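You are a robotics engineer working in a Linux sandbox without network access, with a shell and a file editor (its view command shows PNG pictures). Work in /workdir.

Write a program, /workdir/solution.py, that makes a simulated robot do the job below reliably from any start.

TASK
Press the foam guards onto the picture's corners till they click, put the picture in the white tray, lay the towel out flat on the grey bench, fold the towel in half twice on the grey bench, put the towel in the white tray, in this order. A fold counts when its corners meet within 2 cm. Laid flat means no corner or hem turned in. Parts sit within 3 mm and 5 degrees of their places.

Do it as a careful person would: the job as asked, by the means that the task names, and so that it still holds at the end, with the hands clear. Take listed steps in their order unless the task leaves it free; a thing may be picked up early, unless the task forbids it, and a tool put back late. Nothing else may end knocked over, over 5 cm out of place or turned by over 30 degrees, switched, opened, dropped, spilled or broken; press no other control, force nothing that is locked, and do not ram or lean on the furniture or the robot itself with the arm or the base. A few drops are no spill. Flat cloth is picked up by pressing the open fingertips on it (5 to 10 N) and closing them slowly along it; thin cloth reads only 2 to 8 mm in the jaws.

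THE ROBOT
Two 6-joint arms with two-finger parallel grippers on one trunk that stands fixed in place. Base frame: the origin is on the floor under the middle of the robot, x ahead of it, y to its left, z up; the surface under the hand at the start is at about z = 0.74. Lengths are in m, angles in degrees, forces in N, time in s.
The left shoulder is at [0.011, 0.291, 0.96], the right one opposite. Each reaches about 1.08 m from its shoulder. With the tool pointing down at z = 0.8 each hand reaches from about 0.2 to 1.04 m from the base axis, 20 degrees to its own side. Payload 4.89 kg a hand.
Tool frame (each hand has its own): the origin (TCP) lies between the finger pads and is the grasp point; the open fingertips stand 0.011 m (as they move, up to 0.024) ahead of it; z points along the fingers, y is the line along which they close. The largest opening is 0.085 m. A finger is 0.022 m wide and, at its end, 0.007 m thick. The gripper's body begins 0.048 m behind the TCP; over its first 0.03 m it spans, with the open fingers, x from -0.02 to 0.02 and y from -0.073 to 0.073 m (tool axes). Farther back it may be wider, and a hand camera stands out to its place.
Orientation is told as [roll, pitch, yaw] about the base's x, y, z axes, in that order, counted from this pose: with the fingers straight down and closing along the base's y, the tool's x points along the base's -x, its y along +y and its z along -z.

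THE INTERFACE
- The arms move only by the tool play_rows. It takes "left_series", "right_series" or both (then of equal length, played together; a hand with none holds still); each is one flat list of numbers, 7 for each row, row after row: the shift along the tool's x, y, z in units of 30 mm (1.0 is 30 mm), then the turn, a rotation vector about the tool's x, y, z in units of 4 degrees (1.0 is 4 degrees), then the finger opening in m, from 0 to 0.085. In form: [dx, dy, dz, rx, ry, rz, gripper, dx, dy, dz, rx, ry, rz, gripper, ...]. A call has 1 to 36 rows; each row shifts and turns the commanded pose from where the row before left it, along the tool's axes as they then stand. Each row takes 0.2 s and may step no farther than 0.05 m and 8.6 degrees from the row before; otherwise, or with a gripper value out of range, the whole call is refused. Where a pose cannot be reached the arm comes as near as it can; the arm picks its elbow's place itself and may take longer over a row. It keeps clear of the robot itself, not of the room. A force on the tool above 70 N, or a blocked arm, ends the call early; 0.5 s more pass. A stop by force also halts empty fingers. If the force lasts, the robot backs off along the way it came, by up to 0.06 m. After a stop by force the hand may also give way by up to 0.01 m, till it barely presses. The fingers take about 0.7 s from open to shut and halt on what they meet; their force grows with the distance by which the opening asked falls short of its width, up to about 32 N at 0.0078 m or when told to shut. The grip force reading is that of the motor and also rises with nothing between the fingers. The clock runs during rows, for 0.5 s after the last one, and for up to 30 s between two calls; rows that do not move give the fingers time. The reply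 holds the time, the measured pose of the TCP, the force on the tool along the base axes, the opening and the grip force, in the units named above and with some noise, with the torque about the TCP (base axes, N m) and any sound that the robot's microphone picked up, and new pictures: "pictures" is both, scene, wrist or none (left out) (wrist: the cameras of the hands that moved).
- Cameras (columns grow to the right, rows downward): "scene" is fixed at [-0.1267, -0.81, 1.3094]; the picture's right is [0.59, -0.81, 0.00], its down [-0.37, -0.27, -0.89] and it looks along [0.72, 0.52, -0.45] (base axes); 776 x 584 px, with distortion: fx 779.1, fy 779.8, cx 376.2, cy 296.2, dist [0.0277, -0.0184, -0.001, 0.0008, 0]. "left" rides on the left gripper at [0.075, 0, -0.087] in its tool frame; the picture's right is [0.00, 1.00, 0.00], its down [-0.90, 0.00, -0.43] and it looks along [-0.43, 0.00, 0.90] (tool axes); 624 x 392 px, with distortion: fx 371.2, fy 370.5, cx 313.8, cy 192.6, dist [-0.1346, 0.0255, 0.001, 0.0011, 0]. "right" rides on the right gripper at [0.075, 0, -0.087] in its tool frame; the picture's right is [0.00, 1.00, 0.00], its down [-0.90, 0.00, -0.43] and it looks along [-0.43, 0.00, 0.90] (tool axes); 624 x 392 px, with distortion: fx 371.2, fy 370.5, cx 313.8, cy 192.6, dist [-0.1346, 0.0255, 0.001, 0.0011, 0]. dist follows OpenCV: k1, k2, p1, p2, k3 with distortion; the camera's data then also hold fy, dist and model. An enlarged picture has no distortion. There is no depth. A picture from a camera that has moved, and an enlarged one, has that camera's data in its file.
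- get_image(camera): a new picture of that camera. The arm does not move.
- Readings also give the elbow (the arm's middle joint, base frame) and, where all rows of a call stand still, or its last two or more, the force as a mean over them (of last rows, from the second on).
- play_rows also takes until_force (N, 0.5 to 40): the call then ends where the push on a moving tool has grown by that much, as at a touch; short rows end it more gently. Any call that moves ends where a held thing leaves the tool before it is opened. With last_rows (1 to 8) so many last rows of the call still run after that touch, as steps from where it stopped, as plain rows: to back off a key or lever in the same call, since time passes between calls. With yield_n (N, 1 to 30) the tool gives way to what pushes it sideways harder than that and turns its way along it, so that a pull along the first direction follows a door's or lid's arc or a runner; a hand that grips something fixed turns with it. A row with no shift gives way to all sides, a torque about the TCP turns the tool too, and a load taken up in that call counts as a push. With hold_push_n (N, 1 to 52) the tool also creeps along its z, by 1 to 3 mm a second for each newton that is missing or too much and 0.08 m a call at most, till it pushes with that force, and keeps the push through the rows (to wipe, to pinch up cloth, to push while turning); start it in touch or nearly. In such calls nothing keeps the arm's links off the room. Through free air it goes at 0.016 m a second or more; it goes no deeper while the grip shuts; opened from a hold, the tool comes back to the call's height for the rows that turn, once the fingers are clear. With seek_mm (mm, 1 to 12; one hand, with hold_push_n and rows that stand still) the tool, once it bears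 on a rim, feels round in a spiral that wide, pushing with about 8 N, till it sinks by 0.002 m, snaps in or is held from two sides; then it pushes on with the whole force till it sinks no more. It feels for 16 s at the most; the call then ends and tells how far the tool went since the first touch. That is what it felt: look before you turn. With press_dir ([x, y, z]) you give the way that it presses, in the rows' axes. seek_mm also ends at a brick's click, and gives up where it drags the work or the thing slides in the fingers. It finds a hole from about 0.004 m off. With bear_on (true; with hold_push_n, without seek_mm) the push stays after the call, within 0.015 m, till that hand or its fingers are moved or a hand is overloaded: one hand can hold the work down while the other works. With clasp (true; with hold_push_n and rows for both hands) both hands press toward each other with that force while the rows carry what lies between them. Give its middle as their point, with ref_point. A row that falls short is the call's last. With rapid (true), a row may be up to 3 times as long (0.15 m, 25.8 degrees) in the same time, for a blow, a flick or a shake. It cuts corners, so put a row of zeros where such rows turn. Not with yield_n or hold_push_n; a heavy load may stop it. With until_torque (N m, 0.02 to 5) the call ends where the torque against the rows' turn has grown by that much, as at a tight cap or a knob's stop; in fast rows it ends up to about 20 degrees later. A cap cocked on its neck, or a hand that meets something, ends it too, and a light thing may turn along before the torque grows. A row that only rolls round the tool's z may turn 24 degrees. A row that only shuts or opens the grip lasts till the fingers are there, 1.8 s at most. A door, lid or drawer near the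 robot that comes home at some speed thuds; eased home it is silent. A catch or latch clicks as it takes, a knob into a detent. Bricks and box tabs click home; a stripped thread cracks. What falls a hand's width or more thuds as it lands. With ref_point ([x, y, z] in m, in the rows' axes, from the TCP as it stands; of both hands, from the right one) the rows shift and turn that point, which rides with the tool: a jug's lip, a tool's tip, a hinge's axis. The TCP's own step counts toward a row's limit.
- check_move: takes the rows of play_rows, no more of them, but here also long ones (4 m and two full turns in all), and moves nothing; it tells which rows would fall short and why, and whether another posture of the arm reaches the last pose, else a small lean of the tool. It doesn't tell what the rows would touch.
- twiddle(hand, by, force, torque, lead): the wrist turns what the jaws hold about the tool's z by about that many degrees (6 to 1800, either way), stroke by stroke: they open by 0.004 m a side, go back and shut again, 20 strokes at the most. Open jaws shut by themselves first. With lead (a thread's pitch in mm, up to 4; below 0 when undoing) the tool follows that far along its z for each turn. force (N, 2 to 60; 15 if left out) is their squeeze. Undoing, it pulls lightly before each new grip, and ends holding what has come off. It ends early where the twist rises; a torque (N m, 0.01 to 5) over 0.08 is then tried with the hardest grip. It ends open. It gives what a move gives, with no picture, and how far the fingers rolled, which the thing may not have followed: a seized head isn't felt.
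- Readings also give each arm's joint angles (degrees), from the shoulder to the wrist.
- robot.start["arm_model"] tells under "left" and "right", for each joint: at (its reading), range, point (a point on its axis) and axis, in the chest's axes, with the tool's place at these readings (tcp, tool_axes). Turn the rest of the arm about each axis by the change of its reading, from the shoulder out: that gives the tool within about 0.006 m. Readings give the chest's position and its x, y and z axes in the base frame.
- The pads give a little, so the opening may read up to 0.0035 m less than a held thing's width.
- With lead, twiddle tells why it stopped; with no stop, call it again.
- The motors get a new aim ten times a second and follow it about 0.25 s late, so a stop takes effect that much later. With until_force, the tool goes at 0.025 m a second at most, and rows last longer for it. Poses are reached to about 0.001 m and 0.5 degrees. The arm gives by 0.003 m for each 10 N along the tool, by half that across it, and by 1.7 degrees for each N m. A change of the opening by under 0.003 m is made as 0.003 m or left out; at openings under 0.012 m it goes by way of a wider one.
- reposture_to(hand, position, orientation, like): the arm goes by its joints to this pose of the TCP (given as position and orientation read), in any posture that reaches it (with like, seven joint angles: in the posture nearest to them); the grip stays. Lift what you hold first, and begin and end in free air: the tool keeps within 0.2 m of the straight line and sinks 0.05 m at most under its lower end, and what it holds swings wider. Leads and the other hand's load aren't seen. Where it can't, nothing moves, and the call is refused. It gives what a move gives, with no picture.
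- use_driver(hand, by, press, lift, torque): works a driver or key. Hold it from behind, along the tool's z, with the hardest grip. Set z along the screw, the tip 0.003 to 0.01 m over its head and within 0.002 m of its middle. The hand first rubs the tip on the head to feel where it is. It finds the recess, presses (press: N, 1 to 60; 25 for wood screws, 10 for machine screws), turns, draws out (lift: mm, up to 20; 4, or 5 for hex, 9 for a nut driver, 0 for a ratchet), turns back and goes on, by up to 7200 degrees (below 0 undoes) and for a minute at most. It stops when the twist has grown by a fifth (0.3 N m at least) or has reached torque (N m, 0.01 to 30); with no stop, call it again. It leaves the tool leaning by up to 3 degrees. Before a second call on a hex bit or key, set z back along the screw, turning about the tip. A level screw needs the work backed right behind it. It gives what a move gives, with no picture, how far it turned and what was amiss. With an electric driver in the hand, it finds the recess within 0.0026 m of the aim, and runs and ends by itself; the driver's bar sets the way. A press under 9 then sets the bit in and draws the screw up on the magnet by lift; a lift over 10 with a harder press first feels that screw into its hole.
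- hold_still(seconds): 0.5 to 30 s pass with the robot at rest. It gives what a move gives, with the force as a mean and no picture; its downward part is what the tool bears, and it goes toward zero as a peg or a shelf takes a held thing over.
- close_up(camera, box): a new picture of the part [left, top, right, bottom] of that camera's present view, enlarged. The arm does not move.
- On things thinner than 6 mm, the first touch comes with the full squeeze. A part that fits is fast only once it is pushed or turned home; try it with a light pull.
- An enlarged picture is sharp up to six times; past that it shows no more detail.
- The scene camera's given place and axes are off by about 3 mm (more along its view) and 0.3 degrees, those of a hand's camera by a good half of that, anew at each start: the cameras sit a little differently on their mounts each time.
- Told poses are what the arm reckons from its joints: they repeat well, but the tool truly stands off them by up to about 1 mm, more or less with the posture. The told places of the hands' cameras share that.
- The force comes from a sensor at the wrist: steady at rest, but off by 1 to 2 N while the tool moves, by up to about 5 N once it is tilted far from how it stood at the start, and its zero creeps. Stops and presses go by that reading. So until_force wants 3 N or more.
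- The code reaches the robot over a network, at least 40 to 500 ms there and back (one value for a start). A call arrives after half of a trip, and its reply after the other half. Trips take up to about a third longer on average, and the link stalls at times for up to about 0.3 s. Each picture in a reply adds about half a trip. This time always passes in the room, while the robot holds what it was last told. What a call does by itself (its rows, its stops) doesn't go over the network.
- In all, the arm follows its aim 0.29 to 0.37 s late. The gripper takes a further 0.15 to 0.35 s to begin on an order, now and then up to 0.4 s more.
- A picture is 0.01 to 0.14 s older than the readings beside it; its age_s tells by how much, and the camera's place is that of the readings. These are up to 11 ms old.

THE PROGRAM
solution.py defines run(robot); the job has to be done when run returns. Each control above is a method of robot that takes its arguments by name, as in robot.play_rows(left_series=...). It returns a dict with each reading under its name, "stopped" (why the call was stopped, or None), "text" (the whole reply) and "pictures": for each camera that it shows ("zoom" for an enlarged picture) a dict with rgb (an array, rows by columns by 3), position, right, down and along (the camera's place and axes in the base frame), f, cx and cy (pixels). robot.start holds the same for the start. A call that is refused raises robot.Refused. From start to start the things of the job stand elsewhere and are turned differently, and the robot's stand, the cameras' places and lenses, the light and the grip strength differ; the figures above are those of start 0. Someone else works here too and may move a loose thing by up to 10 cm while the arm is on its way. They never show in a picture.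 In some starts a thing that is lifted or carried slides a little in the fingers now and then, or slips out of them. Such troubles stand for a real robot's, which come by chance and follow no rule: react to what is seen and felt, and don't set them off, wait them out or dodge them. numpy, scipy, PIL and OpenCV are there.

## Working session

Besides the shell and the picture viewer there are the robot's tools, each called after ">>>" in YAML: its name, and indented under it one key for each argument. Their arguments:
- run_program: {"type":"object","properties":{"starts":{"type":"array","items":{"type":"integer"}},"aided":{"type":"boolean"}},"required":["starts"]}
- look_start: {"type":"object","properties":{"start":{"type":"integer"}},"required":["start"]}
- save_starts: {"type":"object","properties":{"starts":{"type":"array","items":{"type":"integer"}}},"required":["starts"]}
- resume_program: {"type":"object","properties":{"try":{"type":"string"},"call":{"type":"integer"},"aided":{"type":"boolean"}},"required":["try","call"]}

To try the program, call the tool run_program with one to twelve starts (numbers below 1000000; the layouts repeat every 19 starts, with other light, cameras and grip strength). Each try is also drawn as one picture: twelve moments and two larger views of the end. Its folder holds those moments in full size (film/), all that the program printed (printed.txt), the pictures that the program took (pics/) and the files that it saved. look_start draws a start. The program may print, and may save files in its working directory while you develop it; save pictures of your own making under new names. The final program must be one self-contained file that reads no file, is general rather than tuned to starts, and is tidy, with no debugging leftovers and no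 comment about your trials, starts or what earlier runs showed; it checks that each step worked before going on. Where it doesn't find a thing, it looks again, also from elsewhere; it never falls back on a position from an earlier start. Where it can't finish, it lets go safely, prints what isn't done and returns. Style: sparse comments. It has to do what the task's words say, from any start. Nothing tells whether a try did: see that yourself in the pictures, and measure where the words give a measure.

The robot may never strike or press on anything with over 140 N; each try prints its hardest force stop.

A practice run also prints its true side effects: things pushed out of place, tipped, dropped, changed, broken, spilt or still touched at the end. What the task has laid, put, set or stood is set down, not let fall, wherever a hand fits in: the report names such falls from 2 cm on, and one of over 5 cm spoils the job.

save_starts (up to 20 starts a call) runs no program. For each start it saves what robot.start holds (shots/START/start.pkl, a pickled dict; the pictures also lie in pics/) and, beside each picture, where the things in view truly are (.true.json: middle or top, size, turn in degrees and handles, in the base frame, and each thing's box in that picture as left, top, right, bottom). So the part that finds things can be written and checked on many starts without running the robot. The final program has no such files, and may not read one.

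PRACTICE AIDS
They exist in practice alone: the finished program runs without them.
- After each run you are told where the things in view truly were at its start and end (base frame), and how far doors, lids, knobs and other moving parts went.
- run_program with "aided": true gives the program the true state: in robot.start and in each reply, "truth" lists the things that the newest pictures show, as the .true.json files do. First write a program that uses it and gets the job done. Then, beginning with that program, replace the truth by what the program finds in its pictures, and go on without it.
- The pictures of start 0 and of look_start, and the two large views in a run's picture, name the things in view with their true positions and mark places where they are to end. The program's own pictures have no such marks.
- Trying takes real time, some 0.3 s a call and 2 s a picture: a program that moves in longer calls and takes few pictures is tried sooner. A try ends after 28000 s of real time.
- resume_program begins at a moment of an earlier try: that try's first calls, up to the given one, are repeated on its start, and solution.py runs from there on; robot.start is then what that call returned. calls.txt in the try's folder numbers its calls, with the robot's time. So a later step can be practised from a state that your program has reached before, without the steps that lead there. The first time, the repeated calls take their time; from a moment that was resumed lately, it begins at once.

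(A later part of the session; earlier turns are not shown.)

```bash
cd /workdir && cat dev/rig.py dev/cloth.py dev/scout.py dev/kin.py
```

```text
class Rig:
    """Plays straight moves for one or both hands and keeps track of the commanded poses."""

    def __init__(self, robot):
        self.robot = robot
        self.last = robot.start
        self.front = 0.2
        self.grip = {h: OPEN for h in HANDS}
        self.pos, self.rot, self.heard, self.cut = {}, {}, '', False
        for h in HANDS:
            self.pos[h], self.rot[h] = self.measured(h)

    def measured(self, h):
        o = self.last[h + '_orientation']
        return np.array(self.last[h + '_position'], float), down(o[2], o[1], o[0])

    def gap(self, h):
        return self.last[h + '_finger_gap']

    def squeeze(self, h):
        return self.last[h + '_finger_force']

    def force(self, h):
        return np.array(self.last[h + '_force'], float)

    def follow(self, h, slack):
        p, R = self.measured(h)
        push = -self.force(h) @ R[:, 2]
        if push > 3:
            p = p + 0.0003 * push * R[:, 2]
        if np.linalg.norm(p - self.pos[h]) > slack:
            self.pos[h] = p
        if Rot.from_matrix(R.T @ self.rot[h]).magnitude() > 8 * slack:
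            self.rot[h] = R

    def path(self, legs, step):
        """A leg maps hands to (position, rotation, opening), None for no change, and may give 'rows' and 'step'."""
        hands = [h for h in HANDS if any(h in leg for leg in legs)]
        way = {h: [(self.pos[h], self.rot[h], self.grip[h])] for h in hands}
        for leg in legs:
            n, spans = leg.get('rows', 1), {}
            for h in hands:
                p, R, _ = way[h][-1]
                q, S, grip = (a if b is None else b for a, b in zip(way[h][-1], (*leg.get(h, ()), None, None, None)))
                (lean, yaw), (lean1, yaw1) = lean_and_yaw(R), lean_and_yaw(S)
                roll = last_joint(h, q, S) - last_joint(h, p, R)
                spin = wrap(yaw1 - yaw)
                if abs(spin) > 30:
                    spin = roll + wrap(spin - roll)
                spans[h] = (p, q - p, lean, lean1 - lean, yaw, spin, grip)
                angle = math.degrees(np.linalg.norm(lean1 - lean))
                angle = math.sqrt(angle ** 2 + spin ** 2 + angle * abs(spin))
                n = max(n, math.ceil(np.linalg.norm(q - p) / leg.get('step', step)), math.ceil(angle / 8.0))
            for h, (p, dp, lean, dlean, yaw, spin, grip) in spans.items():
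                for t in np.arange(1, n + 1) / n:
                    way[h].append((p + t * dp, Rot.from_rotvec(lean + t * dlean).as_matrix() @ down(yaw + t * spin), grip))
        return way

    def go(self, *legs, step=0.045, pictures='none', **options):
        way = self.path(legs, step)
        total = len(next(iter(way.values()))) - 1
        for i in range(0, total, 36):
            end, series = min(i + 36, total), {}
            for h, poses in way.items():
                series[h + '_series'] = [
                    float(x) for (p, R, _), (q, S, grip) in zip(poses[i:end], poses[i + 1:end + 1])
                    for x in (*(R.T @ (q - p) / 0.03), *(Rot.from_matrix(R.T @ S).as_rotvec(degrees=True) / 4), grip)]
            self.last = self.robot.play_rows(pictures=pictures if end == total else 'none', **series, **options)
            self.heard += self.last['text']
            trace(self, way, options)  #D
            self.cut = bool(self.last['stopped']) or 'out of reach' in self.last['text']
            for h in way:
                self.pos[h], self.rot[h], self.grip[h] = way[h][end]
                self.follow(h, 0.0 if self.cut else 0.001 if 'hold_push_n' in options else 0.002)
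            if self.cut:
                break
        return self.last

    def move(self, h, *way, **options):
        return self.go(*[{h: w} for w in way], **options)

    def room(self, way):
        """The least margin along the poses to the arms' reach, wrist stops, own bases, the room and each other."""
        margin, links = 1.0, {}
        for h in HANDS:
            poses = way.get(h, [(self.pos[h], self.rot[h])])
            spare, roll, links[h] = arm_shape(h, np.array([w[0] for w in poses]), np.array([w[1] for w in poses]))
            if h in way:
                own = min(capsule_gap(a, b).min() for a in links[h][:2] for b in links[h][4:])
                margin = min(margin, spare.min() - 0.002, (173 - np.abs(roll).max()) / 1000, own - 0.055,
                             *(headroom(link, self.front) - 0.008 for link in links[h][3:]))
        return min(margin, min(capsule_gap(a, b).min() for a in links['left'] for b in links['right']) - 0.005)

    def ease(self, h, *poses):
        """The margin of one arm at these poses while the other is parked."""
        return self.room({h: poses, OTHER[h]: [PARK[OTHER[h]]]})

    def travel(self, goals, height=0.89, **options):
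        """Goes up, over and down to the goals by the first route on which the arms have room."""
        rise = {h: (at(self.pos[h], max(self.pos[h][2], height)),) for h in HANDS if self.pos[h][2] < height and h in goals}
        over = {h: (at(p, max(p[2], height)), *rest) for h, (p, *rest) in goals.items()}
        aside = [leg for h in HANDS if h not in goals for leg in ({h: (at(self.pos[h], max(self.pos[h][2], 0.95)),)}, {h: PARK[h]})]
        midway = {h: (at((0.52, 0.3 * SIDE[h]), over[h][0][2]), None, *goals[h][2:]) for h in goals}
        singly = [{h: over[h]} for h in goals]
        routes = [[over], aside[:1] + [dict(over, **aside[1])] if aside else singly, aside + singly[::-1],
                  aside + [midway, over], aside + [midway] + singly, aside + [midway] + singly[::-1]]
        best = (-9, None)
        for route in routes:
            legs = [rise] * bool(rise) + route + [goals] * any(p[2] < height for p, *_ in goals.values())
            margin = self.room({h: poses[1:] for h, poses in self.path(legs, 0.045).items()})
            if margin > best[0] + 0.003:
                best = (margin, legs)
            if best[0] >= 0:
                break
        if best[0] < 0: log('tight route %.3f' % best[0], {h: goals[h][0].round(2) for h in goals})  #D
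        return self.go(*best[1], *[{h: () for h in goals}] * ('pictures' in options), **options)
TOWEL_SIZE, LAYER = (0.295, 0.414), 0.0055
STRIPE, STRIPE_PITCH, SELVAGE = 0.0162, 0.07, 0.0008
FIRST_STRIPE = {'cream': 0.074, 'red': 0.0595}
HEM_BANDS = {'cream': ((0.003, 0.012, 1), (0.022, 0.062, 0), (0.074, 0.082, 1)),
             'red': ((0.004, 0.045, 0), (0.057, 0.066, 1), (0.078, 0.09, 0))}
Tip = namedtuple('Tip', 'point run ahead behind doubt hem')


def disc(radius, res):
    return cv2.getStructuringElement(cv2.MORPH_ELLIPSE, (2 * round(radius / res) + 1,) * 2)


class Cloth:
    """The towel as seen from above: its mask, its cream stripes and its outline, which runs anticlockwise."""

    STEP = 0.002

    def __init__(self, views, centre, half, z):
        self.chart = chart = Chart(views, centre, half, 0.0015, z)
        red, self.seen = chart.draw('red')
        red = cv2.morphologyEx(np.uint8(red > 0.5), cv2.MORPH_OPEN, disc(0.003, chart.res))
        banded = cv2.morphologyEx(red, cv2.MORPH_CLOSE, disc(0.012, chart.res))
        count, labels, stats, _ = cv2.connectedComponentsWithStats(banded)
        self.found = count > 1 and stats[1:, 4].max() * chart.res ** 2 > 0.008
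        if not self.found:
            return
        self.red = red * (labels == 1 + np.argmax(stats[1:, 4]))
        self.cream = self.adjoining(chart.draw('cream')[0] > 0.5, chart.draw('light')[0], banded)
        whole = cv2.morphologyEx(self.red | self.cream, cv2.MORPH_CLOSE, disc(0.0045, chart.res))
        whole = cv2.morphologyEx(whole, cv2.MORPH_OPEN, disc(0.003, chart.res))
        contour = max(cv2.findContours(whole, cv2.RETR_EXTERNAL, cv2.CHAIN_APPROX_NONE)[0], key=cv2.contourArea)
        self.mask = cv2.drawContours(np.zeros_like(whole), [contour], -1, 1, -1)
        self.cream *= self.mask
        self.area = self.mask.sum() * chart.res ** 2
        self.centre = chart.P[self.mask > 0].mean(0)
        hidden = chart.point(contour[cv2.erode(self.seen, np.ones((7, 7)), borderValue=0)[contour[:, 0, 1], contour[:, 0, 0]] == 0, 0, ::-1])
        self.hidden = hidden[len(hidden) // 2] if len(hidden) > 3 else None
        ring = gaussian_filter1d(chart.point(contour[:, 0, ::-1]), 1.2, axis=0, mode='wrap')
        if np.cross(ring, np.roll(ring, -1, 0))[:, 2].sum() < 0:
            ring = ring[::-1]
        run = np.r_[0, np.cumsum(np.linalg.norm(np.diff(ring, axis=0), axis=1))]
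        self.outline = np.stack([np.interp(np.arange(0, run[-1], self.STEP), run, c) for c in ring.T], 1)

    def adjoining(self, pale, light, banded):
        """The pale cells between red bands, or next to one and lighter than the bench beyond."""
        cells, nearest = distance_transform_edt(self.red == 0, return_indices=True)
        way = (np.indices(pale.shape) - nearest) / np.maximum(cells, 1)
        beyond = map_coordinates(light, nearest + way * 0.026 / self.chart.res, order=0, mode='nearest')
        pale = pale & ((banded > 0) | (light > 1.07 * beyond)) & (cells * self.chart.res < STRIPE + 0.005)
        return np.uint8(pale & pale[tuple(np.int32(np.round(nearest + way * np.minimum(cells, 4))))] & (self.red == 0))

    def along(self, i, start, end):
        steps = np.arange(round(abs(start) / self.STEP), round(abs(end) / self.STEP) + 1) * int(np.sign(end))
        return self.outline[(i + steps) % len(self.outline)]

    def likeness(self, point, hem, side, bands):
        """How well the stripes by a point match those by a corner with its hem that way."""
        shares = []
        for start, end, pale in bands:
            P = point + np.linspace(0.006, 0.055, 10)[:, None, None] * hem + np.linspace(start, end, 6)[:, None] * side
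            shares.append(map_coordinates(self.cream if pale else self.red, self.chart.pixels(P).T[::-1], order=0).mean())
        return np.mean(shares) / 2 + min(shares) / 2

    def tips(self):
        """Where the outline is pointed, each place with the doubt that it is a corner of the towel and not of a fold."""
        k, found = round(0.03 / self.STEP), []
        ahead, behind = np.roll(self.outline, -k, 0) - self.outline, np.roll(self.outline, k, 0) - self.outline
        angles = np.degrees(np.arctan2(np.cross(ahead, behind)[:, 2], np.sum(ahead * behind, 1))) % 360
        for i in np.flatnonzero((angles == minimum_filter1d(angles, 2 * k + 1, mode='wrap')) & (angles < 150)):
            point, ways = self.outline[i], [unit(np.diff(self.along(i, s * 0.008, s * 0.045), axis=0).sum(0)) for s in (1, -1)]
            angle = (bearing(ways[1]) - bearing(ways[0])) % 360
            like, hem = max((self.likeness(point, *ways[::way], bands), hem) for hem, bands in HEM_BANDS.items() for way in (1, -1))
            pale = self.cream[(np.linalg.norm(self.chart.P - point, axis=-1) < 0.034) & (self.mask > 0)].mean()
            by_stripes, by_shape = 1.5 * (1 - like) + abs(angle - 88) / 70, 0.45 + 3 * pale + max(angle - 95, 0) / 100
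            found.append(Tip(point, i * self.STEP, *ways, *min((by_stripes, hem), (by_shape, 'red'))))
        return found

    def edges(self):
        """Pairs of tips that may be the ends of an edge, in the outline's order, each with a cost; short hems cost least."""
        pairs, girth = [], len(self.outline) * self.STEP
        for first, second in itertools.permutations(self.tips(), 2):
            span, run = apart(first.point, second.point), (second.run - first.run) % girth
            long = first.hem != second.hem
            if span > 0.12 and run < girth / 2:
                misfit = 20 * max(span - TOWEL_SIZE[long] - 0.015, 0) + 3 * abs(run - TOWEL_SIZE[long]) + 5 * max(0.2 - span, 0)
                pairs.append((first.doubt + second.doubt + misfit + 0.25 * long, first, second))
        return pairs

    def corners(self):
        """The outline's four corners (near right, far right, far left, near left), and how much of each is missing."""
        found, missing = [], []
        yaw = wrap(cv2.minAreaRect(np.float32(self.outline[:, :2]))[2], 90)
        for slant in (-135, -45, 45, 135):
            i = np.argmax(self.outline @ heading(yaw + slant))
            lines = []
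            for sign in (1, -1):
                dx, dy, x, y = cv2.fitLine(np.float32(self.along(i, sign * 0.008, sign * 0.05)[:, :2]), cv2.DIST_HUBER, 0.001, 1e-4, 1e-4)[:, 0]
                inward = np.array([-dy, dx]) * np.sign(np.array([-dy, dx]) @ (self.centre[:2] - (x, y)))
                lines.append((inward, inward @ (x, y) + SELVAGE))
            (n, c), (m, d) = lines
            square = abs(n @ m) < 0.45
            corner = at(np.linalg.solve([n, m], [c, d]), self.chart.z) if square else self.outline[i]
            found.append(corner)
            missing.append(apart(corner, self.outline[i]) if square else 0.03)
        return np.array(found), np.array(missing)

    def hems(self, corners):
        """The colours of the flat towel's near and far hem."""
        along = unit(corners[1] - corners[0])
        left = np.cross(UP, along)
        ways = ((left, along), (left, -along), (-left, -along), (-left, along))
        return max(itertools.permutations(HEM_BANDS), key=lambda hems: sum(
            self.likeness(corner, *way, HEM_BANDS[hem]) for corner, way, hem in zip(corners, ways, hems + hems[::-1])))

    def top_corner(self, corner, along, out, hem, z):
        """The top layer's corner near a corner of the outline, from where its first two stripes end; along runs down the side edge."""
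        res, ends, first = 0.0005, [], FIRST_STRIPE[hem]
        for middle in (first, first + STRIPE_PITCH):
            s, t = middle + np.arange(-0.05, 0.05, res), np.arange(-0.07, 0.025, res)
            P = at(corner, z) + s[:, None, None] * along + t[:, None] * out
            red = self.chart.draw('red', P=P)[0]
            pale = cv2.blur(1 - red, (round(0.016 / res), round(STRIPE / res)))[30:-30]
            (i, j), (m, n) = [(30 + pale[:, k].argmax(), k) for k in (20, 70)]
            if min(pale[i - 30, j], pale[m - 30, n]) < 0.6:
                return None
            rows = m + (np.arange(n, len(t)) - n) * (m - i) / (n - j)
            lines = [map_coordinates(red, [rows + d / res, np.arange(n, len(t))], order=1) > 0.5 for d in (-0.005, -0.002, 0.002, 0.005, -0.013, 0.013)]
            runs = [np.argmax(np.r_[line != (k >= 4), True]) for k, line in enumerate(lines)]
            end = min(sorted(runs[:4])[0], max(runs[4:]), len(rows) - 1)
            ends.append(at(corner, z) + (s[0] + res * rows[end]) * along + (t[n + end] - SELVAGE) * out)
        return ends[0] + first * unit(unit(ends[0] - ends[1]) - 2 * along)

    def flat(self):
        """The corners if the towel lies square and open, with no corner or hem turned in."""
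        corners, missing = self.corners()
        lengths = np.array([apart(corners[k], corners[k - 1]) for k in range(4)])
        error = lengths - np.tile(TOWEL_SIZE, 2)
        log('flat?', 'area %.4f' % self.area, (error * 1000).round(), (missing * 1000).round(), mm(corners[:, None] - own()[np.linalg.norm(corners[:, None] - own(), axis=-1).argmin(1)][:, None]), towel_fact())  #D
        return corners if self.area > 0.117 and missing.max() < 0.0065 and -0.016 < error.min() and error.max() < 0.012 else None
def eye(P, rise, yaw, slant=0.0):
    """The tool pose from which the hand's camera sees P clear of the fingers, from that much higher."""
    R = down(yaw, 17.5 - slant)
    return P + rise * (UP - math.tan(math.radians(slant)) * heading(yaw)) - R @ LENS, R, OPEN


class Scout(Rig):
    """Adds looking with the hands' cameras."""

    def __init__(self, robot):
        super().__init__(robot)
        self.white = dict.fromkeys(HANDS)
        self.mount = {h: np.zeros(6) for h in HANDS}

    def view(self, h):
        if h not in (self.last.get('pictures') or {}):
            self.move(h, (), pictures='wrist')
        view = View(self.last['pictures'][h], self.measured(h), self.gap(h), self.white[h], self.mount[h])
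        self.white[h] = view.white
        return view

    def look(self, h, P, rise, yaw=None, slant=0):
        if yaw is None:
            yaw = lean_and_yaw(self.rot[h])[1]
            yaw = yaw if self.ease(h, eye(P, rise, yaw, slant)) >= 0 else bearing(P - BASE[h])
        ways = sorted(itertools.product((0, 12, 24, 36), range(-150, 181, 30)), key=lambda w: w[0] + abs(w[1]) / 4)
        poses = [eye(P, rise, yaw + swing, slant + lean) for lean, swing in ways]
        pose = next((p for p in poses if p[0][0] < 0.92 and self.ease(h, p) >= 0), None)
        goals = {h: pose or max(poses, key=lambda p: self.ease(h, p))}
        if apart(self.pos[OTHER[h]], P) < min(0.4, apart(PARK[OTHER[h]][0], P) - 0.02):
            goals[OTHER[h]] = PARK[OTHER[h]]
        self.travel(goals, height=0.86, pictures='wrist')
        return self.view(h)

    def calibrate(self, h, guards, top):
        """Finds how the camera sits on its mount from the guards' apparent shifts between views."""
        middle, yaw = at(np.mean(guards, 0), top), wrap(lean_and_yaw(self.rot[h])[1], 90)
        rows, spots = [], []
        for swing, rise in ((0, 0.2), (90, 0.28), (170, 0.2), (-90, 0.2)):
            view = self.look(h, middle, rise, yaw + swing * SIDE[h])
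            for k, guard in enumerate(guards):
                pose, agree = fit_guard([view], guard, top, (0.008, 0.005, 0.003, 0.0015))
                if agree > 0.7:
                    ray = at(pose, top) - view.c
                    flat = (np.eye(3) - np.outer(ray, UP) / ray[2])[:2]
                    rows.append(np.c_[-flat @ view.A.T, -flat @ np.cross(view.A, ray).T, np.kron(np.eye(len(guards))[k], np.eye(2))])
                    spots.append(pose[:2] - guard[:2])
        if len(rows) >= 6:
            J, shift = np.vstack(rows), np.concatenate(spots)
            doubt = np.r_[0.002, 0.002, 0.003, [0.003] * 3, [0.1] * 2 * len(guards)]
            weight = np.ones(len(shift))
            for _ in range(4):
                fit = np.linalg.solve(J.T @ (J * weight[:, None]) + np.diag((0.0004 / doubt) ** 2), J.T @ (weight * shift))
                weight = 1 / (1 + ((shift - J @ fit) / 0.001) ** 2)
            self.mount[h] += fit[:6]
            log('mount', h, len(rows), (fit[:6] * 1000).round(1), 'rms %.2f' % (1000 * np.std(shift - J @ fit)), [miss(self, 'corner guard', g + [*fit[6 + 2 * k:8 + 2 * k], 0], 360) for k, g in enumerate(guards)])  #D
BASE = {h: np.array([0.06, 0.42 * SIDE[h], 0.96]) for h in HANDS}
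SHELF_SETBACK, SHELF_UNDERSIDE, BENCH_DEPTH = 0.445, 1.35, 0.8
PARK = {h: (np.array([0.36, 0.58 * SIDE[h], 1.05]), down(0)) for h in HANDS}


def norm(v):
    return np.linalg.norm(v, axis=-1, keepdims=True)


def dot(a, b):
    return np.sum(a * b, -1, keepdims=True)


def arm_shape(h, p, R):
    """For tool poses (N x 3, N x 3 x 3): the spare reach, the last joint's angle and capsules round the links."""
    s, shoulder = -SIDE[h], BASE[h]
    x, y, z = R[..., 0], R[..., 1], R[..., 2]
    wrist = p - 0.242 * z
    d = wrist - shoulder
    rho = np.maximum(np.hypot(d[:, 0], d[:, 1]), 0.135)
    a = np.arctan2(d[:, 1], d[:, 0]) - s * np.arcsin(0.134 / rho)
    f = np.stack([np.cos(a), np.sin(a), 0 * a], -1)
    n = np.cross(UP, f)
    u = np.cross(z, n)
    u /= norm(u) + 1e-9
    knuckle = wrist - 0.1 * u
    n = n * s
    span = knuckle - 0.134 * n - shoulder
    D = norm(span)
    slope = np.arctan2(span[:, 2:], dot(span, f)) + np.arccos(np.clip((0.425 ** 2 + D ** 2 - 0.392 ** 2) / (0.85 * D), -1, 1))
    elbow = shoulder + 0.425 * (np.cos(slope) * f + np.sin(slope) * UP)
    roll = np.degrees(np.arctan2(dot(np.cross(-x, u), z), dot(-x, u)))[:, 0]
    lens = p + 0.075 * x - 0.087 * z
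    links = [(shoulder + 0.138 * n, elbow + 0.138 * n, 0.055), (shoulder - 0.1 * UP + 0 * n, shoulder + 0.138 * n, 0.06),
             (elbow + 0.02 * n, elbow + 0.147 * n, 0.055), (elbow + 0.007 * n, knuckle - 0.127 * n, 0.04),
             (knuckle - 0.147 * n, knuckle, 0.04), (knuckle - 0.01 * u, wrist + 0.01 * u, 0.04),
             (wrist - 0.02 * z, p - 0.09 * z, 0.043), (lens, lens - 0.02 * x - 0.03 * z, 0.025),
             (p - 0.055 * z - 0.04 * y, p - 0.055 * z + 0.04 * y, 0.025), (p - 0.055 * z, p + 0.01 * z, 0.02)]
    return 0.817 - D[:, 0], roll, links


def last_joint(h, p, R):
    return arm_shape(h, p[None], R[None])[1][0]


def capsule_gap(a, b):
    (p, p1, r), (q, q1, s) = a, b
    u, v, w = p1 - p, q1 - q, p - q
    uu, uv, vv, uw, vw = dot(u, u), dot(u, v), dot(v, v), dot(u, w), dot(v, w)
    i = np.clip((uv * vw - vv * uw) / (uu * vv - uv * uv + 1e-12), 0, 1)
    j = np.clip((uv * i + vw) / vv, 0, 1)
    i = np.clip((uv * j - uw) / uu, 0, 1)
    return norm(w + i * u - j * v)[:, 0] - r - s


def headroom(link, front):
    """How far a link stays from the shelf over the bench and from the wall behind it."""
    a, b, radius = link
    x, _, z = (a - front * X + np.linspace(0, 1, 5)[:, None, None] * (b - a)).T
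    return np.minimum(np.maximum(SHELF_SETBACK - x, SHELF_UNDERSIDE - z), BENCH_DEPTH - x).min() - radius
```

```bash
cd /workdir && grep -n "0.027\|holds_guard\|squeeze" /tmp/dev_077/rigid.py; diff <(sed -n '/def take_guard/,/def press_guard/p' /tmp/dev_077/rigid.py) <(sed -n '/def take_guard/,/def press_guard/p' dev/rigid.py); grep -h " grip\| over \| in \|seek\|press \| ! " runs/078_start59/log.txt | cut -c1-200 | head -60
```

```text
215:            self.move(h, *[(None, None, opening) for opening in (0.05, 0.045, 0.04, 0.035, 0.031, 0.027)])
217:            if not self.cut and self.holds_guard():
234:    def holds_guard(self):
235:        return 0.0283 < self.gap('left') < 0.051 and self.squeeze('left') > 6
251:                if self.squeeze(h) < 6:
18c18
<             self.move(h, *[(None, None, opening) for opening in (0.05, 0.045, 0.04, 0.035, 0.031, 0.027)])
---
>             self.move(h, *[(None, None, opening) for opening in (0.054, 0.05, 0.046, 0.042, 0.038, 0.038)])
27a28,29
>         if self.cut:
>             self.move(h, (at(self.pos[h], 0.819),), (p, R), step=0.03)
38c40
<         return 0.0283 < self.gap('left') < 0.051 and self.squeeze('left') > 6
---
>         return 0.037 < self.gap('left') < 0.051 and self.squeeze('left') > 1.5
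41c43
<         """The pose of the held guard, which the grip may squash, and how well the picture agrees."""
---
>         """The pose of the held guard, which the grip may squash, how far the TCP stands over its top, and how well the picture agrees."""
44c46,53
<         return fit_guard([view], held, p[2] - over, (0.007, 0.005, 0.003, 0.0015), np.roll((1, min(self.gap('left') / 0.048, 1)), side))
---
> 
>         def fit(over):
>             return fit_guard([view], held, p[2] - over, (0.007, 0.005, 0.003, 0.0015), np.roll((1, min(self.gap('left') / 0.048, 1)), side))
> 
>         depths = over + np.arange(-0.009, 0.0121, 0.0015)
>         agrees = np.array([fit(depth)[1] for depth in depths])
>         over = np.average(depths, weights=np.maximum(agrees - agrees.max() + 0.15, 0)) - GUARD_BEVEL
>         return fit(over + GUARD_BEVEL / 2)[0], over, agrees.max()
54c63
<                 if self.squeeze(h) < 6:
---
>                 if self.squeeze(h) < 1.5:
58c67
<                 held, agree = self.see_held(side, over)
---
>                 held, seen_over, agree = self.see_held(side, over)
60,61c69,70
<                 log(' over', k, self.gap(h), 'agree %.2f %.2f' % (agree, fits), 'over %.1f' % (1000 * (over - GUARD_GRIP)), inhand(self, side), miss(self, 'corner guard', held, 360), 'seat', seatmiss(self.frame, k), seatmiss(frame, k))  #D
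<                 if agree < 0.4 or fits < 0.3 or apart(frame, self.frame) > 0.008 or squashed and attempt:
---
>                 log(' over', k, self.gap(h), 'agree %.2f %.2f' % (agree, fits), 'over %.1f seen %.1f' % (1000 * (over - GUARD_GRIP), 1000 * (seen_over - GUARD_GRIP)), inhand(self, side), miss(self, 'corner guard', held, 360), 'seat', seatmiss(self.frame, k), seatmiss(frame, k))  #D
>                 if agree < 0.55 or fits < 0.3 or apart(frame, self.frame) > 0.008 or squashed and attempt:
62a72
>                 over = over if squashed else seen_over
73,75c83
<                 if sunk < -0.003:
<                     over -= sunk
<                 elif sunk < 0.007:
---
>                 if -0.005 < sunk < 0.007:
  49.1  grip 0.0383 4.9 [-0.2  0.7  0.6] inhand [-2, 0, 0] over 0.7
  50.4   ! 13 stopped in row 4 (left hand): the held thing left the tool; the commanded pose is now the measured one
  62.1  grip 0.037 6.0 [-0.4 -0.2  2.7] inhand [-1, 0, 1] over 0.5
  75.3   ! 25 stopped in row 6 (left hand): the held thing left the tool; the commanded pose is now the measured one
  75.3  grip 0.0396 3.9 [-0.4 -0.2 -0.3] inhand [-1, -1, -1] over -0.6
  87.5  grip 0.0383 4.6 [-0.2  0.1  0.9] inhand [-1, -1, 1] over 0.6
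  91.3  over 2 0.0475 agree 0.91 0.64 over 0.6 seen -1.6 inhand [-2, 0, 0] (-0.6 0.9 0.8) seat [0, 2] [-1, 3]
  94.2  in 8.5 [-1.1  1.1  3.8] ('true', [0, 1], 3)
 101.8   ! 38 heard: snap
 101.8  press -0.8 True [-9.1  5.  36.1]
 112.0  grip 0.037 5.8 [-0.7  0.5  1.4] inhand [-1, -1, 2] over 1.1
 124.2   ! 50 stopped in row 6 (left hand): the held thing left the tool; the commanded pose is now the measured one
 124.2  grip 0.0396 3.3 [-0.4 -0.2  0.1] inhand [-1, -1, 0] over 0.3
 135.4  grip 0.037 5.6 [-0.2 -0.4  0.9] inhand [-2, -1, 1] over 0.3
 156.4  grip 0.0383 4.3 [-0.2  0.2  1.8] inhand [-2, -1, 1] over 0.5
 161.4  over 3 0.0475 agree 1.00 0.91 over 0.5 seen -1.0 inhand [-1, 1, 0] (-0.5 1.7 0.2) seat [0, 1] [-1, 0]
 164.1  in -0.2 [ 0.3 -0.3  1.7] ('true', [1, 0], 10)
 169.6   ! 71 the left tool went since the first touch: [-0.0036, 0.0009, -0.0078] | stopped in row 3 (left hand): it sank and bears again, or is held from two sides; the commanded pose is now the mea
 169.6  seek 8.1 [0.3 0.3 2.2] ('true', [-1, 0], 2)
 177.3   ! 75 heard: snap
 177.3  press -0.8 True [-8.   5.  36.4]
 199.8  grip 0.0383 4.5 [ 0.1  0.  -0.3] inhand [-1, 0, 0] over 0.2
 206.5  over 0 0.0475 agree 1.00 0.69 over 0.2 seen 3.4 inhand [-1, 0, 6] (-0.7 1.1 0.4) seat [0, 0] [0, 0]
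 209.4  in 8.5 [-0.8  0.3  2.6] ('true', [1, -1], 1)
 216.8   ! 89 heard: snap
 216.8  press -0.7 True [-7.9  6.5 36.1]
  File "solution.py", line 1615, in attempt
  File "solution.py", line 956, in fit_guards
```

```bash
cd /workdir && grep -v "tight route" runs/078_start57/log.txt | sed -n '/seats/,$p' | cut -c1-230
```

```text
 228.1 seats [(0.67, 3.7), (0.71, 4.0), (0.66, 2.6), (0.59, 1.7)]
 250.9 edge 1.58 False [[683, -293], [720, -121]] [16, -14] of 33 best 1.24
 268.2 pinch [(0.004, [14, 13], 2), (0.0029, [-37, -54], 1)]
 273.6 taut 0.216 [0.004, 0.0029]
 290.2 flat? area 0.0721 [  52. -282.  -32. -125.] [12. 30.  4.  2.] [[[6, 16]], [[108, 100]], [[-5, 1]], [[0, 0]]] open 0.60 top 0.789
 290.2 edge 0.54 True [[807, 11], [575, -32]] [-92, -68] of 11 best 0.54
 308.3 pinch [(0.0035, [10, 13], 2), (0.0045, [-13, 11], 3)]
 315.1 taut 0.212 [0.0035, 0.0035]
 337.1 flat? area 0.1233 [-1. -2. -0.  1.] [3. 2. 2. 2.] [[[4, 2]], [[0, 1]], [[-2, -2]], [[1, -1]]] open 1.00 top 0.746
 349.7 scoop [(0.0045, 0.7406), (0.0045, 0.7412)]
 361.9 FOLD1 [-2, -1] [1, 8] seen [[-1, 6], [1, 7]]
 373.2 scoop [(0.0077, 0.7434), (0.004, 0.7448)]
 386.8 FOLD2 SPREAD 26 [[-2, -1], [-3, 10], [-2, -16]] seen [-3, -13] open 0.27 top 0.772
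 386.8   seen spread 23
 388.8 edge 1.19 False [[416, -100], [572, 24]] [2, -83] of 9 best 1.16
 408.2 pinch [(0.0051, [-183, -11], 3), (0.0091, [-26, 112], 3)]
 414.2 taut 0.189 [0.0056, 0.0077]
 431.2 flat? area 0.0414 [ -92. -269.  -37. -159.] [ 4.  5. 13.  4.] [[[2, 4]], [[129, -65]], [[71, 186]], [[-86, 10]]] open 0.35 top 0.775
 431.2 edge 1.07 False [[728, -205], [778, 67]] [42, -50] of 7 best 1.07
 449.1 pinch [(0.0083, [-87, -130], 3), (0.0067, [-12, -1], 2)]
 456.1 taut 0.276 [0.008, 0.0064]
 472.1 flat? area 0.0412 [ -25. -206. -160. -177.] [ 6.  7. 30.  5.] [[[-67, -43]], [[8, 1]], [[63, 125]], [[65, 175]]] open 0.35 top 0.780
 472.1 edge 0.92 True [[782, 82], [662, -100]] [-40, -33] of 7 best 0.92
 488.0 pinch [(0.008, [-51, -129], 3), (0.0045, [42, 37], 0)]
 493.5 taut 0.202 [0.0072, 0.0045]
 510.7 flat? area 0.0464 [ -35. -211.   15. -354.] [ 8.  2.  9. 14.] [[[-35, -88]], [[1, 6]], [[-8, 135]], [[-65, 114]]] open 0.39 top 0.778
 510.7 edge 1.97 False [[549, -242], [425, 7]] [19, -13] of 22 best 1.97
 532.8 pinch [(0.0067, [-17, -83], 3), (0.0035, [8, -7], 1)]
 540.3 taut 0.320 [0.0067, 0.004]
 556.3 flat? area 0.0593 [  38. -367.   50. -147.] [30.  4.  3.  5.] [[[-38, 20]], [[6, 2]], [[-5, 114]], [[-11, 22]]] open 0.49 top 0.789
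 556.3 edge 1.41 False [[804, -216], [815, 71]] [24, -22] of 18 best 1.41
 575.0 pinch [(0.0067, [9, -75], 3), (0.004, [8, -11], 1)]
 583.1 taut 0.343 [0.0067, 0.004]
 599.2 flat? area 0.0684 [  60. -361.   77. -106.] [30. 10.  4.  5.] [[[-38, 30]], [[8, 2]], [[51, 18]], [[0, 1]]] open 0.56 top 0.790
 599.2 edge 1.28 True [[808, 90], [562, 40]] [-87, -48] of 16 best 1.28
 621.3 pinch [(0.0064, [-25, -2], 3), (0.0056, [-18, 4], 2)]
 629.2 taut 0.281 [0.0064, 0.0056]
 645.4 flat? area 0.0898 [  30.   -9.  -48. -201.] [ 3.  3. 30.  3.] [[[2, 2]], [[-1, 3]], [[-6, 5]], [[-73, 91]]] open 0.73 top 0.776
 645.4 edge 1.03 False [[406, -216], [725, -69]] [-57, -71] of 13 best 1.03
 670.0 pinch [(0.004, [15, -10], 1), (0.0064, [-1, -19], 2)]
 678.5 taut 0.334 [0.004, 0.0056]
 700.5 flat? area 0.1211 [ 103. -120.  108. -124.] [2. 3. 1. 3.] [[[3, 4]], [[5, 4]], [[-3, -1]], [[-2, -7]]] open 0.99 top 0.760
 700.5 edge 1.06 False [[801, -265], [796, 92]] [0, 1] of 8 best 0.62
 718.2 pinch [(0.004, [17, 5], 1), (0.004, [11, -4], 2)]
 726.1 taut 0.333 [0.004, 0.0035]
 748.0 flat? area 0.1216 [ 106. -119.  110. -121.] [3. 4. 3. 3.] [[[2, 3]], [[5, 4]], [[-1, -1]], [[-2, -7]]] open 0.99 top 0.760
 748.0 edge 1.41 False [[797, -268], [797, 88]] [2, -1] of 7 best 0.74
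 771.1 pinch [(0.004, [16, 7], 1), (0.0072, [13, -4], 2)]
 779.2 taut 0.334 [0.004, 0.0035]
 800.1 flat? area 0.1217 [ 110. -120.  107. -120.] [2. 4. 4. 3.] [[[4, 2]], [[6, 5]], [[0, -1]], [[-4, -6]]] open 1.00 top 0.761
 800.1 edge 0.93 True [[528, 89], [530, -268]] [0, 2] of 8 best 0.61
 818.0 pinch [(0.0, [-19, 14], 0), (0.0035, [-18, -9], 3)]
 831.4 flat? area 0.1200 [  84. -121.  116. -121.] [5. 3. 3. 1.] [[[3, 9]], [[3, 5]], [[-1, -1]], [[0, -3]]] open 1.00 top 0.762
 831.4 edge 0.74 True [[777, 98], [535, 91]] [-86, -85] of 8 best 0.74
 853.6   ! 255 stopped in row 1 (right hand): the held thing left the tool; the commanded pose is now the measured one
 853.6 pinch [(0.0056, [9, 13], 1), (0.0, [-9, 18], 0)]
 868.8 flat? area 0.1210 [ 106. -117.  116. -130.] [3. 2. 2. 1.] [[[2, 5]], [[3, 4]], [[-5, 1]], [[3, -4]]] open 1.00 top 0.749
 868.8 edge 1.38 True [[537, 79], [527, -273]] [-9, -2] of 8 best 0.41
 890.1 pinch [(0.0072, [-15, 5], 0), (0.0064, [-18, -7], 3)]
 897.8 taut 0.334 [0.004, 0.0056]
 914.2 flat? area 0.1215 [ 105. -120.  119. -121.] [3. 1. 0. 4.] [[[2, 6]], [[2, 4]], [[-5, -1]], [[-3, -3]]] open 1.00 top 0.751
 914.2 edge 0.52 False [[680, -276], [683, 89]] [2, -6] of 8 best 0.52
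 930.6 pinch [(0.004, [16, 7], 1), (0.0045, [11, -9], 2)]
 938.5 taut 0.334 [0.0035, 0.004]
 960.5 flat? area 0.1217 [ 112. -120.  113. -121.] [1. 4. 3. 1.] [[[5, 4]], [[4, 4]], [[-2, 1]], [[-5, -5]]] open 1.00 top 0.763
 960.5 edge 1.74 False [[796, -267], [796, 91]] [0, -2] of 8 best 0.69
 983.5 pinch [(0.0067, [17, 4], 1), (0.004, [11, -7], 2)]
 991.5 taut 0.335 [0.0056, 0.004]
1013.4 flat? area 0.1220 [ 111. -119.  112. -120.] [1. 4. 4. 3.] [[[5, 3]], [[5, 4]], [[-1, 0]], [[-5, -6]]] open 1.00 top 0.763
1013.4 FAIL folding the towel and putting it in the tray Traceback (most recent call last):
  File "solution.py", line 1615, in attempt
    step()
    ~~~~^^
  File "solution.py", line 1588, in pack_towel
    corners, (near, far) = self.lay_flat()
                           ~~~~~~~~~~~~~^^
  File "solution.py", line 1398, in lay_flat
    raise Unfinished('the towel does not lie flat')
<run_path>.Unfinished: the towel does not lie flat

1018.3 restore [ -63. -206.] -0.3 (-1.8 -2.6 1.0)
1034.7 restore [-67.   2.] -0.9 (-2.0 -1.0 0.6)
1047.3 restore [0. 4.] -1.0 (-1.3 -1.3 0.6)
```

```bash
cd /workdir && for s in 64; do echo == $s; grep -v "tight route" runs/078_start$s/log.txt | sed -n '/seats/,$p' | cut -c1-200; done; grep -h "survey\|pulled" runs/078_start64/log.txt | cut -c1-200
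```

```text
== 64
 288.8 seats [(0.61, 2.2), (0.61, 4.8), (0.67, 4.7), (0.6, 1.4)]
 310.2 edge 1.12 True [[732, -108], [556, -130]] [-76, -60] of 28 best 1.12
 331.9 pinch [(0.0056, [10, 18], 2), (0.0039, [-12, 2], 3)]
 337.8 taut 0.196 [0.0056, 0.0039]
 359.4 flat? area 0.1215 [-0. -9. -2. -9.] [2. 1. 1. 2.] [[[0, -1]], [[-7, 4]], [[-6, -2]], [[-1, -4]]] open 0.99 top 0.747
 371.7 scoop [(0.0059, 0.7426), (0.0045, 0.7425)]
 383.3 FOLD1 [-9, -1] [-15, 8] seen [[-9, 6], [-16, -5]]
 394.4 scoop [(0.0104, 0.744), (0.0067, 0.7441)]
 407.7 FOLD2 SPREAD 22 [[-8, -1], [-5, 13], [12, -1]] seen [7, 6] open 0.26 top 0.777
 407.7   seen spread 18
 409.5 edge 0.88 False [[422, -66], [585, 40]] [-11, -88] of 10 best 0.88
 429.4 pinch [(0.0045, [-159, 8], 3), (0.0059, [4, 111], 3)]
 435.4 taut 0.180 [0.0045, 0.0056]
 452.6 flat? area 0.0418 [ -88. -273.  -47. -154.] [ 5.  5. 12.  2.] [[[-11, -1]], [[117, 56]], [[144, 154]], [[-86, 33]]] open 0.35 top 0.771
 452.6 edge 1.42 True [[801, -67], [618, -156]] [-56, -67] of 9 best 1.42
 466.2   ! 158 stopped in row 2 (right hand): the held thing left the tool; the commanded pose is now the measured one
 467.9 pinch [(0.0073, [-103, -113], 3), (0.0, [61, -23], 0)]
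 482.3 flat? area 0.0434 [ -95. -270.  -41. -162.] [ 8.  8. 10.  3.] [[[-2, -6]], [[121, 53]], [[121, 156]], [[-86, 33]]] open 0.35 top 0.770
 482.3 edge 1.36 True [[802, -60], [624, -148]] [-51, -68] of 13 best 1.36
 499.3 pinch [(0.0081, [-111, -102], 3), (0.0076, [50, -10], 0)]
 505.3 taut 0.212 [0.0073, 0.0073]
 522.2 flat? area 0.0408 [ -24. -205. -197. -167.] [ 5. 30. 30. 30.] [[[-26, -99]], [[-6, -3]], [[-10, 95]], [[1, 158]]] open 0.34 top 0.779
 522.2 edge 1.05 True [[417, 49], [396, -172]] [-1, -10] of 14 best 1.05
 541.2 pinch [(0.0073, [-27, -132], 3), (0.0084, [3, 58], 0)]
 546.6 taut 0.222 [0.0053, 0.0081]
 563.3 flat? area 0.0451 [ -13. -222.   35. -356.] [ 5. 30. 12.  7.] [[[-15, -110]], [[-7, -3]], [[31, 131]], [[-25, 119]]] open 0.36 top 0.774
 563.3 edge 2.12 True [[391, 46], [402, -199]] [26, -5] of 22 best 2.12
 581.0 pinch [(0.0056, [-20, -92], 3), (0.0081, [-26, 95], 0)]
 586.9 taut 0.236 [0.0045, 0.0081]
 603.5 flat? area 0.0656 [ -22. -214.   -1. -170.] [6. 0. 1. 8.] [[[24, -149]], [[-5, -1]], [[-3, -1]], [[5, 124]]] open 0.54 top 0.775
 603.5 edge 0.82 False [[588, -256], [606, -12]] [0, -9] of 18 best 0.82
 624.2 pinch [(0.0067, [17, 7], 3), (0.0081, [4, -2], 1)]
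 629.3 taut 0.227 [0.0036, 0.0067]
 651.6 flat? area 0.0677 [ -15. -244.    2. -177.] [ 0.  2.  2. 30.] [[[82, -127]], [[-8, 0]], [[-6, -1]], [[39, 149]]] open 0.56 top 0.775
 651.6 edge 1.16 False [[786, -247], [806, 1]] [-2, -5] of 14 best 1.16
 673.2 pinch [(0.0045, [21, 7], 3), (0.0076, [2, -1], 1)]
 678.9 taut 0.226 [0.0039, 0.0064]
 695.5 flat? area 0.0693 [ -17. -228.    1. -179.] [ 1.  1.  3. 30.] [[[67, -120]], [[-8, -2]], [[-1, -3]], [[53, 157]]] open 0.57 top 0.773
 695.5 edge 1.09 True [[810, 10], [569, -127]] [-96, -15] of 14 best 1.09
 717.6 pinch [(0.0056, [10, 13], 3), (0.0045, [-15, 1], 0)]
 726.7 taut 0.338 [0.0056, 0.0039]
 742.8 flat? area 0.1207 [ 105. -123.  118. -122.] [5. 1. 2. 3.] [[[-2, 1]], [[-6, 0]], [[-2, -4]], [[-1, -4]]] open 0.99 top 0.749
 742.8 edge 0.43 True [[662, 94], [420, 97]] [-88, -92] of 8 best 0.43
 765.6   ! 242 stopped in row 1 (right hand): the held thing left the tool; the commanded pose is now the measured one
 765.6 pinch [(0.0053, [8, 15], 2), (0.0, [-9, 22], 3)]
 775.3 flat? area 0.1215 [ 116. -122.  120. -128.] [5. 1. 2. 3.] [[[-2, 0]], [[-6, -1]], [[-3, -1]], [[0, 0]]] open 1.00 top 0.750
 775.3 edge 0.55 True [[673, 95], [437, 103]] [-92, -94] of 8 best 0.55
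 798.2 pinch [(0.0067, [6, 15], 2), (0.0039, [-7, 16], 3)]
 805.0 taut 0.211 [0.0039, 0.0036]
 827.0 flat? area 0.1227 [ 6. -7.  1. -6.] [4. 1. 1. 2.] [[[-1, -4]], [[-8, 1]], [[-7, -1]], [[0, 0]]] open 1.00 top 0.746
 839.6 scoop [(0.0064, 0.7419), (0.0064, 0.7422)]
 851.5 FOLD1 [-11, 5] [-19, 8] seen [[-16, 6], [-14, -7]]
 862.9 scoop [(0.0081, 0.744), (0.0092, 0.7446)]
 876.4 FOLD2 SPREAD 24 [[-12, 5], [-13, 14], [8, 2]] seen [3, 5] open 0.27 top 0.779
 876.4   seen spread 21
 878.5 edge 0.87 False [[571, -51], [401, 57]] [95, 7] of 10 best 0.87
 894.3 pinch [(0.0076, [-3, 1], 1), (0.0087, [-167, 103], 2)]
 900.4 taut 0.184 [0.0067, 0.0087]
 922.8 flat? area 0.0336 [-160. -190.  -47. -274.] [ 6. 14.  5. 30.] [[[-3, -4]], [[206, -86]], [[-3, 2]], [[-119, -37]]] open 0.27 top 0.792
 922.8 edge 1.27 True [[785, -77], [618, -211]] [-60, -43] of 12 best 1.17
 941.0 pinch [(0.0081, [0, 4], 1), (0.0039, [-14, 11], 2)]
 947.3 taut 0.236 [0.0076, 0.0039]
 963.7 flat? area 0.0488 [   8. -368.   21. -209.] [ 2. 30.  6.  4.] [[[1, -4]], [[46, -12]], [[173, -36]], [[-6, -2]]] open 0.40 top 0.773
 963.7 edge 1.49 False [[403, -201], [579, 16]] [-6, -101] of 13 best 1.49
 986.3 pinch [(0.0059, [-151, 64], 3), (0.0056, [-10, -8], 2)]
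 994.8 taut 0.287 [0.0059, 0.0039]
1010.7 flat? area 0.0788 [ -74.  -48.   41. -204.] [ 1. 30. 10. 30.] [[[0, -1]], [[0, 2]], [[143, 94]], [[-18, -6]]] open 0.64 top 0.776
1010.7 edge 1.09 True [[513, -57], [799, -211]] [59, 35] of 13 best 1.09
1032.2 pinch [(0.0039, [-11, -7], 1), (0.0059, [-6, -13], 2)]
1040.6 taut 0.336 [0.0039, 0.0059]
1056.7 flat? area 0.0943 [ 112.  -71.  -41. -120.] [30.  5.  2.  3.] [[[-22, -8]], [[122, -83]], [[-1, -2]], [[-2, -3]]] open 0.77 top 0.768
1056.7 edge 1.15 True [[666, 85], [424, 97]] [-90, -92] of 8 best 1.15
1079.4 pinch [(0.0056, [9, 17], 0), (0.0025, [-10, 11], 1)]
1082.5   ! 331 stopped in row 12 (right hand): the held thing left the tool; the commanded pose is now the measured one
1094.4 taut 0.347 [0.0053, 0.0]
1117.0 flat? area 0.0463 [-269.   49. -168.   -6.] [30. 10. 30. 30.] [[[-8, -26]], [[104, 4]], [[63, -10]], [[1, -1]]] open 0.38 top 0.779
1117.0 edge 2.28 False [[810, 14], [753, 143]] [48, 27] of 12 best 2.28
1138.3 pinch [(0.0, [-9, -24], 3), (0.0073, [-68, -37], 2)]
1153.6 flat? area 0.0462 [-269.   40. -103.  -58.] [30. 11. 30. 30.] [[[-5, -27]], [[107, 15]], [[11, 45]], [[0, -1]]] open 0.38 top 0.778
1153.6 edge 2.34 False [[816, 19], [759, 139]] [42, 25] of 11 best 2.34
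1172.5 pinch [(0.0, [-8, -21], 3), (0.0064, [-74, -41], 2)]
1187.5 flat? area 0.0465 [-268.   47. -110.  -51.] [30.  9. 30. 30.] [[[-5, -26]], [[113, 21]], [[13, 43]], [[1, 0]]] open 0.38 top 0.775
1187.5 edge 2.50 False [[822, 15], [766, 134]] [37, 32] of 11 best 2.50
1210.6   ! 363 stopped in row 1 (left hand): the held thing left the tool; the commanded pose is now the measured one
1210.6 pinch [(0.0, [-15, -18], 3), (0.0036, [-78, -36], 2)]
1225.5 flat? area 0.0465 [-273.   44. -104.  -44.] [ 7. 12.  1.  9.] [[[-12, -25]], [[99, 2]], [[18, 40]], [[-4, -4]]] open 0.38 top 0.774
1225.5 edge 3.94 True [[426, 86], [742, 1]] [75, 53] of 8 best 2.56
1247.1 pinch [(0.0056, [2, 19], 0), (0.0056, [-7, -24], 2)]
1255.8 taut 0.338 [0.0056, 0.0048]
1276.8 flat? area 0.0643 [ 125. -266.  -45. -166.] [8. 3. 2. 4.] [[[-82, -73]], [[-5, -2]], [[-4, -1]], [[-46, -21]]] open 0.53 top 0.774
1276.8 edge 0.93 False [[464, -314], [581, -29]] [-13, -48] of 11 best 0.93
1298.0 pinch [(0.0039, [18, 0], 1), (0.0059, [65, 46], 2)]
1305.8 taut 0.347 [0.0036, 0.0056]
1327.5 flat? area 0.0603 [ 125. -395.  110. -131.] [30. 30.  3. 10.] [[[65, -72]], [[83, -67]], [[-1, -2]], [[2, 1]]] open 0.50 top 0.778
1327.5 edge 1.56 True [[779, 94], [563, 29]] [-76, -76] of 6 best 1.56
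1348.8 pinch [(0.0056, [2, 16], 1), (0.0025, [-21, 5], 0)]
1355.7 taut 0.246 [0.0056, 0.0025]
1377.7 flat? area 0.1201 [ -7. -13.   0.  -8.] [1. 1. 2. 2.] [[[3, -2]], [[-7, 0]], [[-5, 2]], [[-1, -2]]] open 0.98 top 0.751
1391.5 scoop [(0.0048, 0.7424), (0.0045, 0.7425)]
1403.1 FOLD1 [-4, -3] [-10, 13] seen [[-19, -6], [-16, 16]]
1408.5 edge 0.38 False [[556, -205], [567, 42]] [-3, -7] of 8 best 0.38
1432.2   ! 421 stopped in row 1 (right hand): the held thing left the tool; the commanded pose is now the measured one
1432.2 pinch [(0.0053, [-170, 40], 2), (0.0, [-173, -15], 0)]
1440.4 flat? area 0.0616 [ -14. -203.  -14. -217.] [5. 4. 3. 1.] [[[-10, 5]], [[189, 2]], [[193, -19]], [[2, 0]]] open 0.51 top 0.758
1440.4 edge 0.89 True [[400, 52], [378, -184]] [-10, -10] of 8 best 0.89
1460.3 pinch [(0.0048, [-12, 8], 2), (0.0076, [-6, -1], 3)]
1465.7 taut 0.211 [0.0039, 0.0036]
1488.1 flat? area 0.1218 [ 4. -7. -6. -5.] [3. 3. 1. 2.] [[[-1, -1]], [[-8, 7]], [[-5, -2]], [[-2, -1]]] open 1.00 top 0.747
1501.1 scoop [(0.0064, 0.7425), (0.0045, 0.7425)]
1512.8 FOLD1 [-10, -2] [-13, 0] seen [[-14, 1], [-12, -2]]
1523.6 scoop [(0.0084, 0.744), (0.0084, 0.7443)]
1536.7 FOLD2 SPREAD 23 [[-11, -2], [-8, 9], [9, -6]] seen [1, 14] open 0.26 top 0.783
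1536.7   seen spread 20
1540.8 carry plan (0.11, 0.08, (0, 0))
1548.4 wall 0.0028 [ 2.3 -1.9  1.7]
1550.6 slid [ 0.6 -2.8  1.5]
1554.8 tray [0, 2] (-5.8 3.0 -0.1)
1568.6 scoop [(0.0101, 0.7474), (0.0129, 0.7474)]
1592.8 BOXED SPREAD 28 [[-11, -3], [-22, 17], [-12, 3]] c [-88, 43] [[-5.0, -2.0, 7.0], [0.0, -1.0, 2.0]] open 0.23 top 0.799
1599.0 wall 0.0031 [ 1.9 -1.6  1.5]
1601.2 slid [1.3 1.6 2.8]
1605.4 tray [-1, 4] (-6.3 2.8 0.3)
1608.2 in tray area 0.0233 out -28 [-5, -6]
1611.4 restore [-129.  -75.] -0.4 (-3.0 -1.3 -0.3)
1626.3 restore [  1. -73.] -0.4 (-3.8 -0.4 -0.3)
1638.9 restore [-1. -4.] -0.7 (-2.9 -1.1 -0.0)
   4.3 survey 4 front 0.367 [{'yaw': -90.0, 'centre': [0.77, -0.27, 0.74]}] (-6.6 7.4 -0.3) (-3.4 0.5 -0.1) (-6.0 0.1 0.3)
 241.1 pulled [-0.04   0.147  0.   ] lane 0.402 -0.093 (-3.3 -1.3 -0.4) (-0.6 -0.6 -0.4)
```

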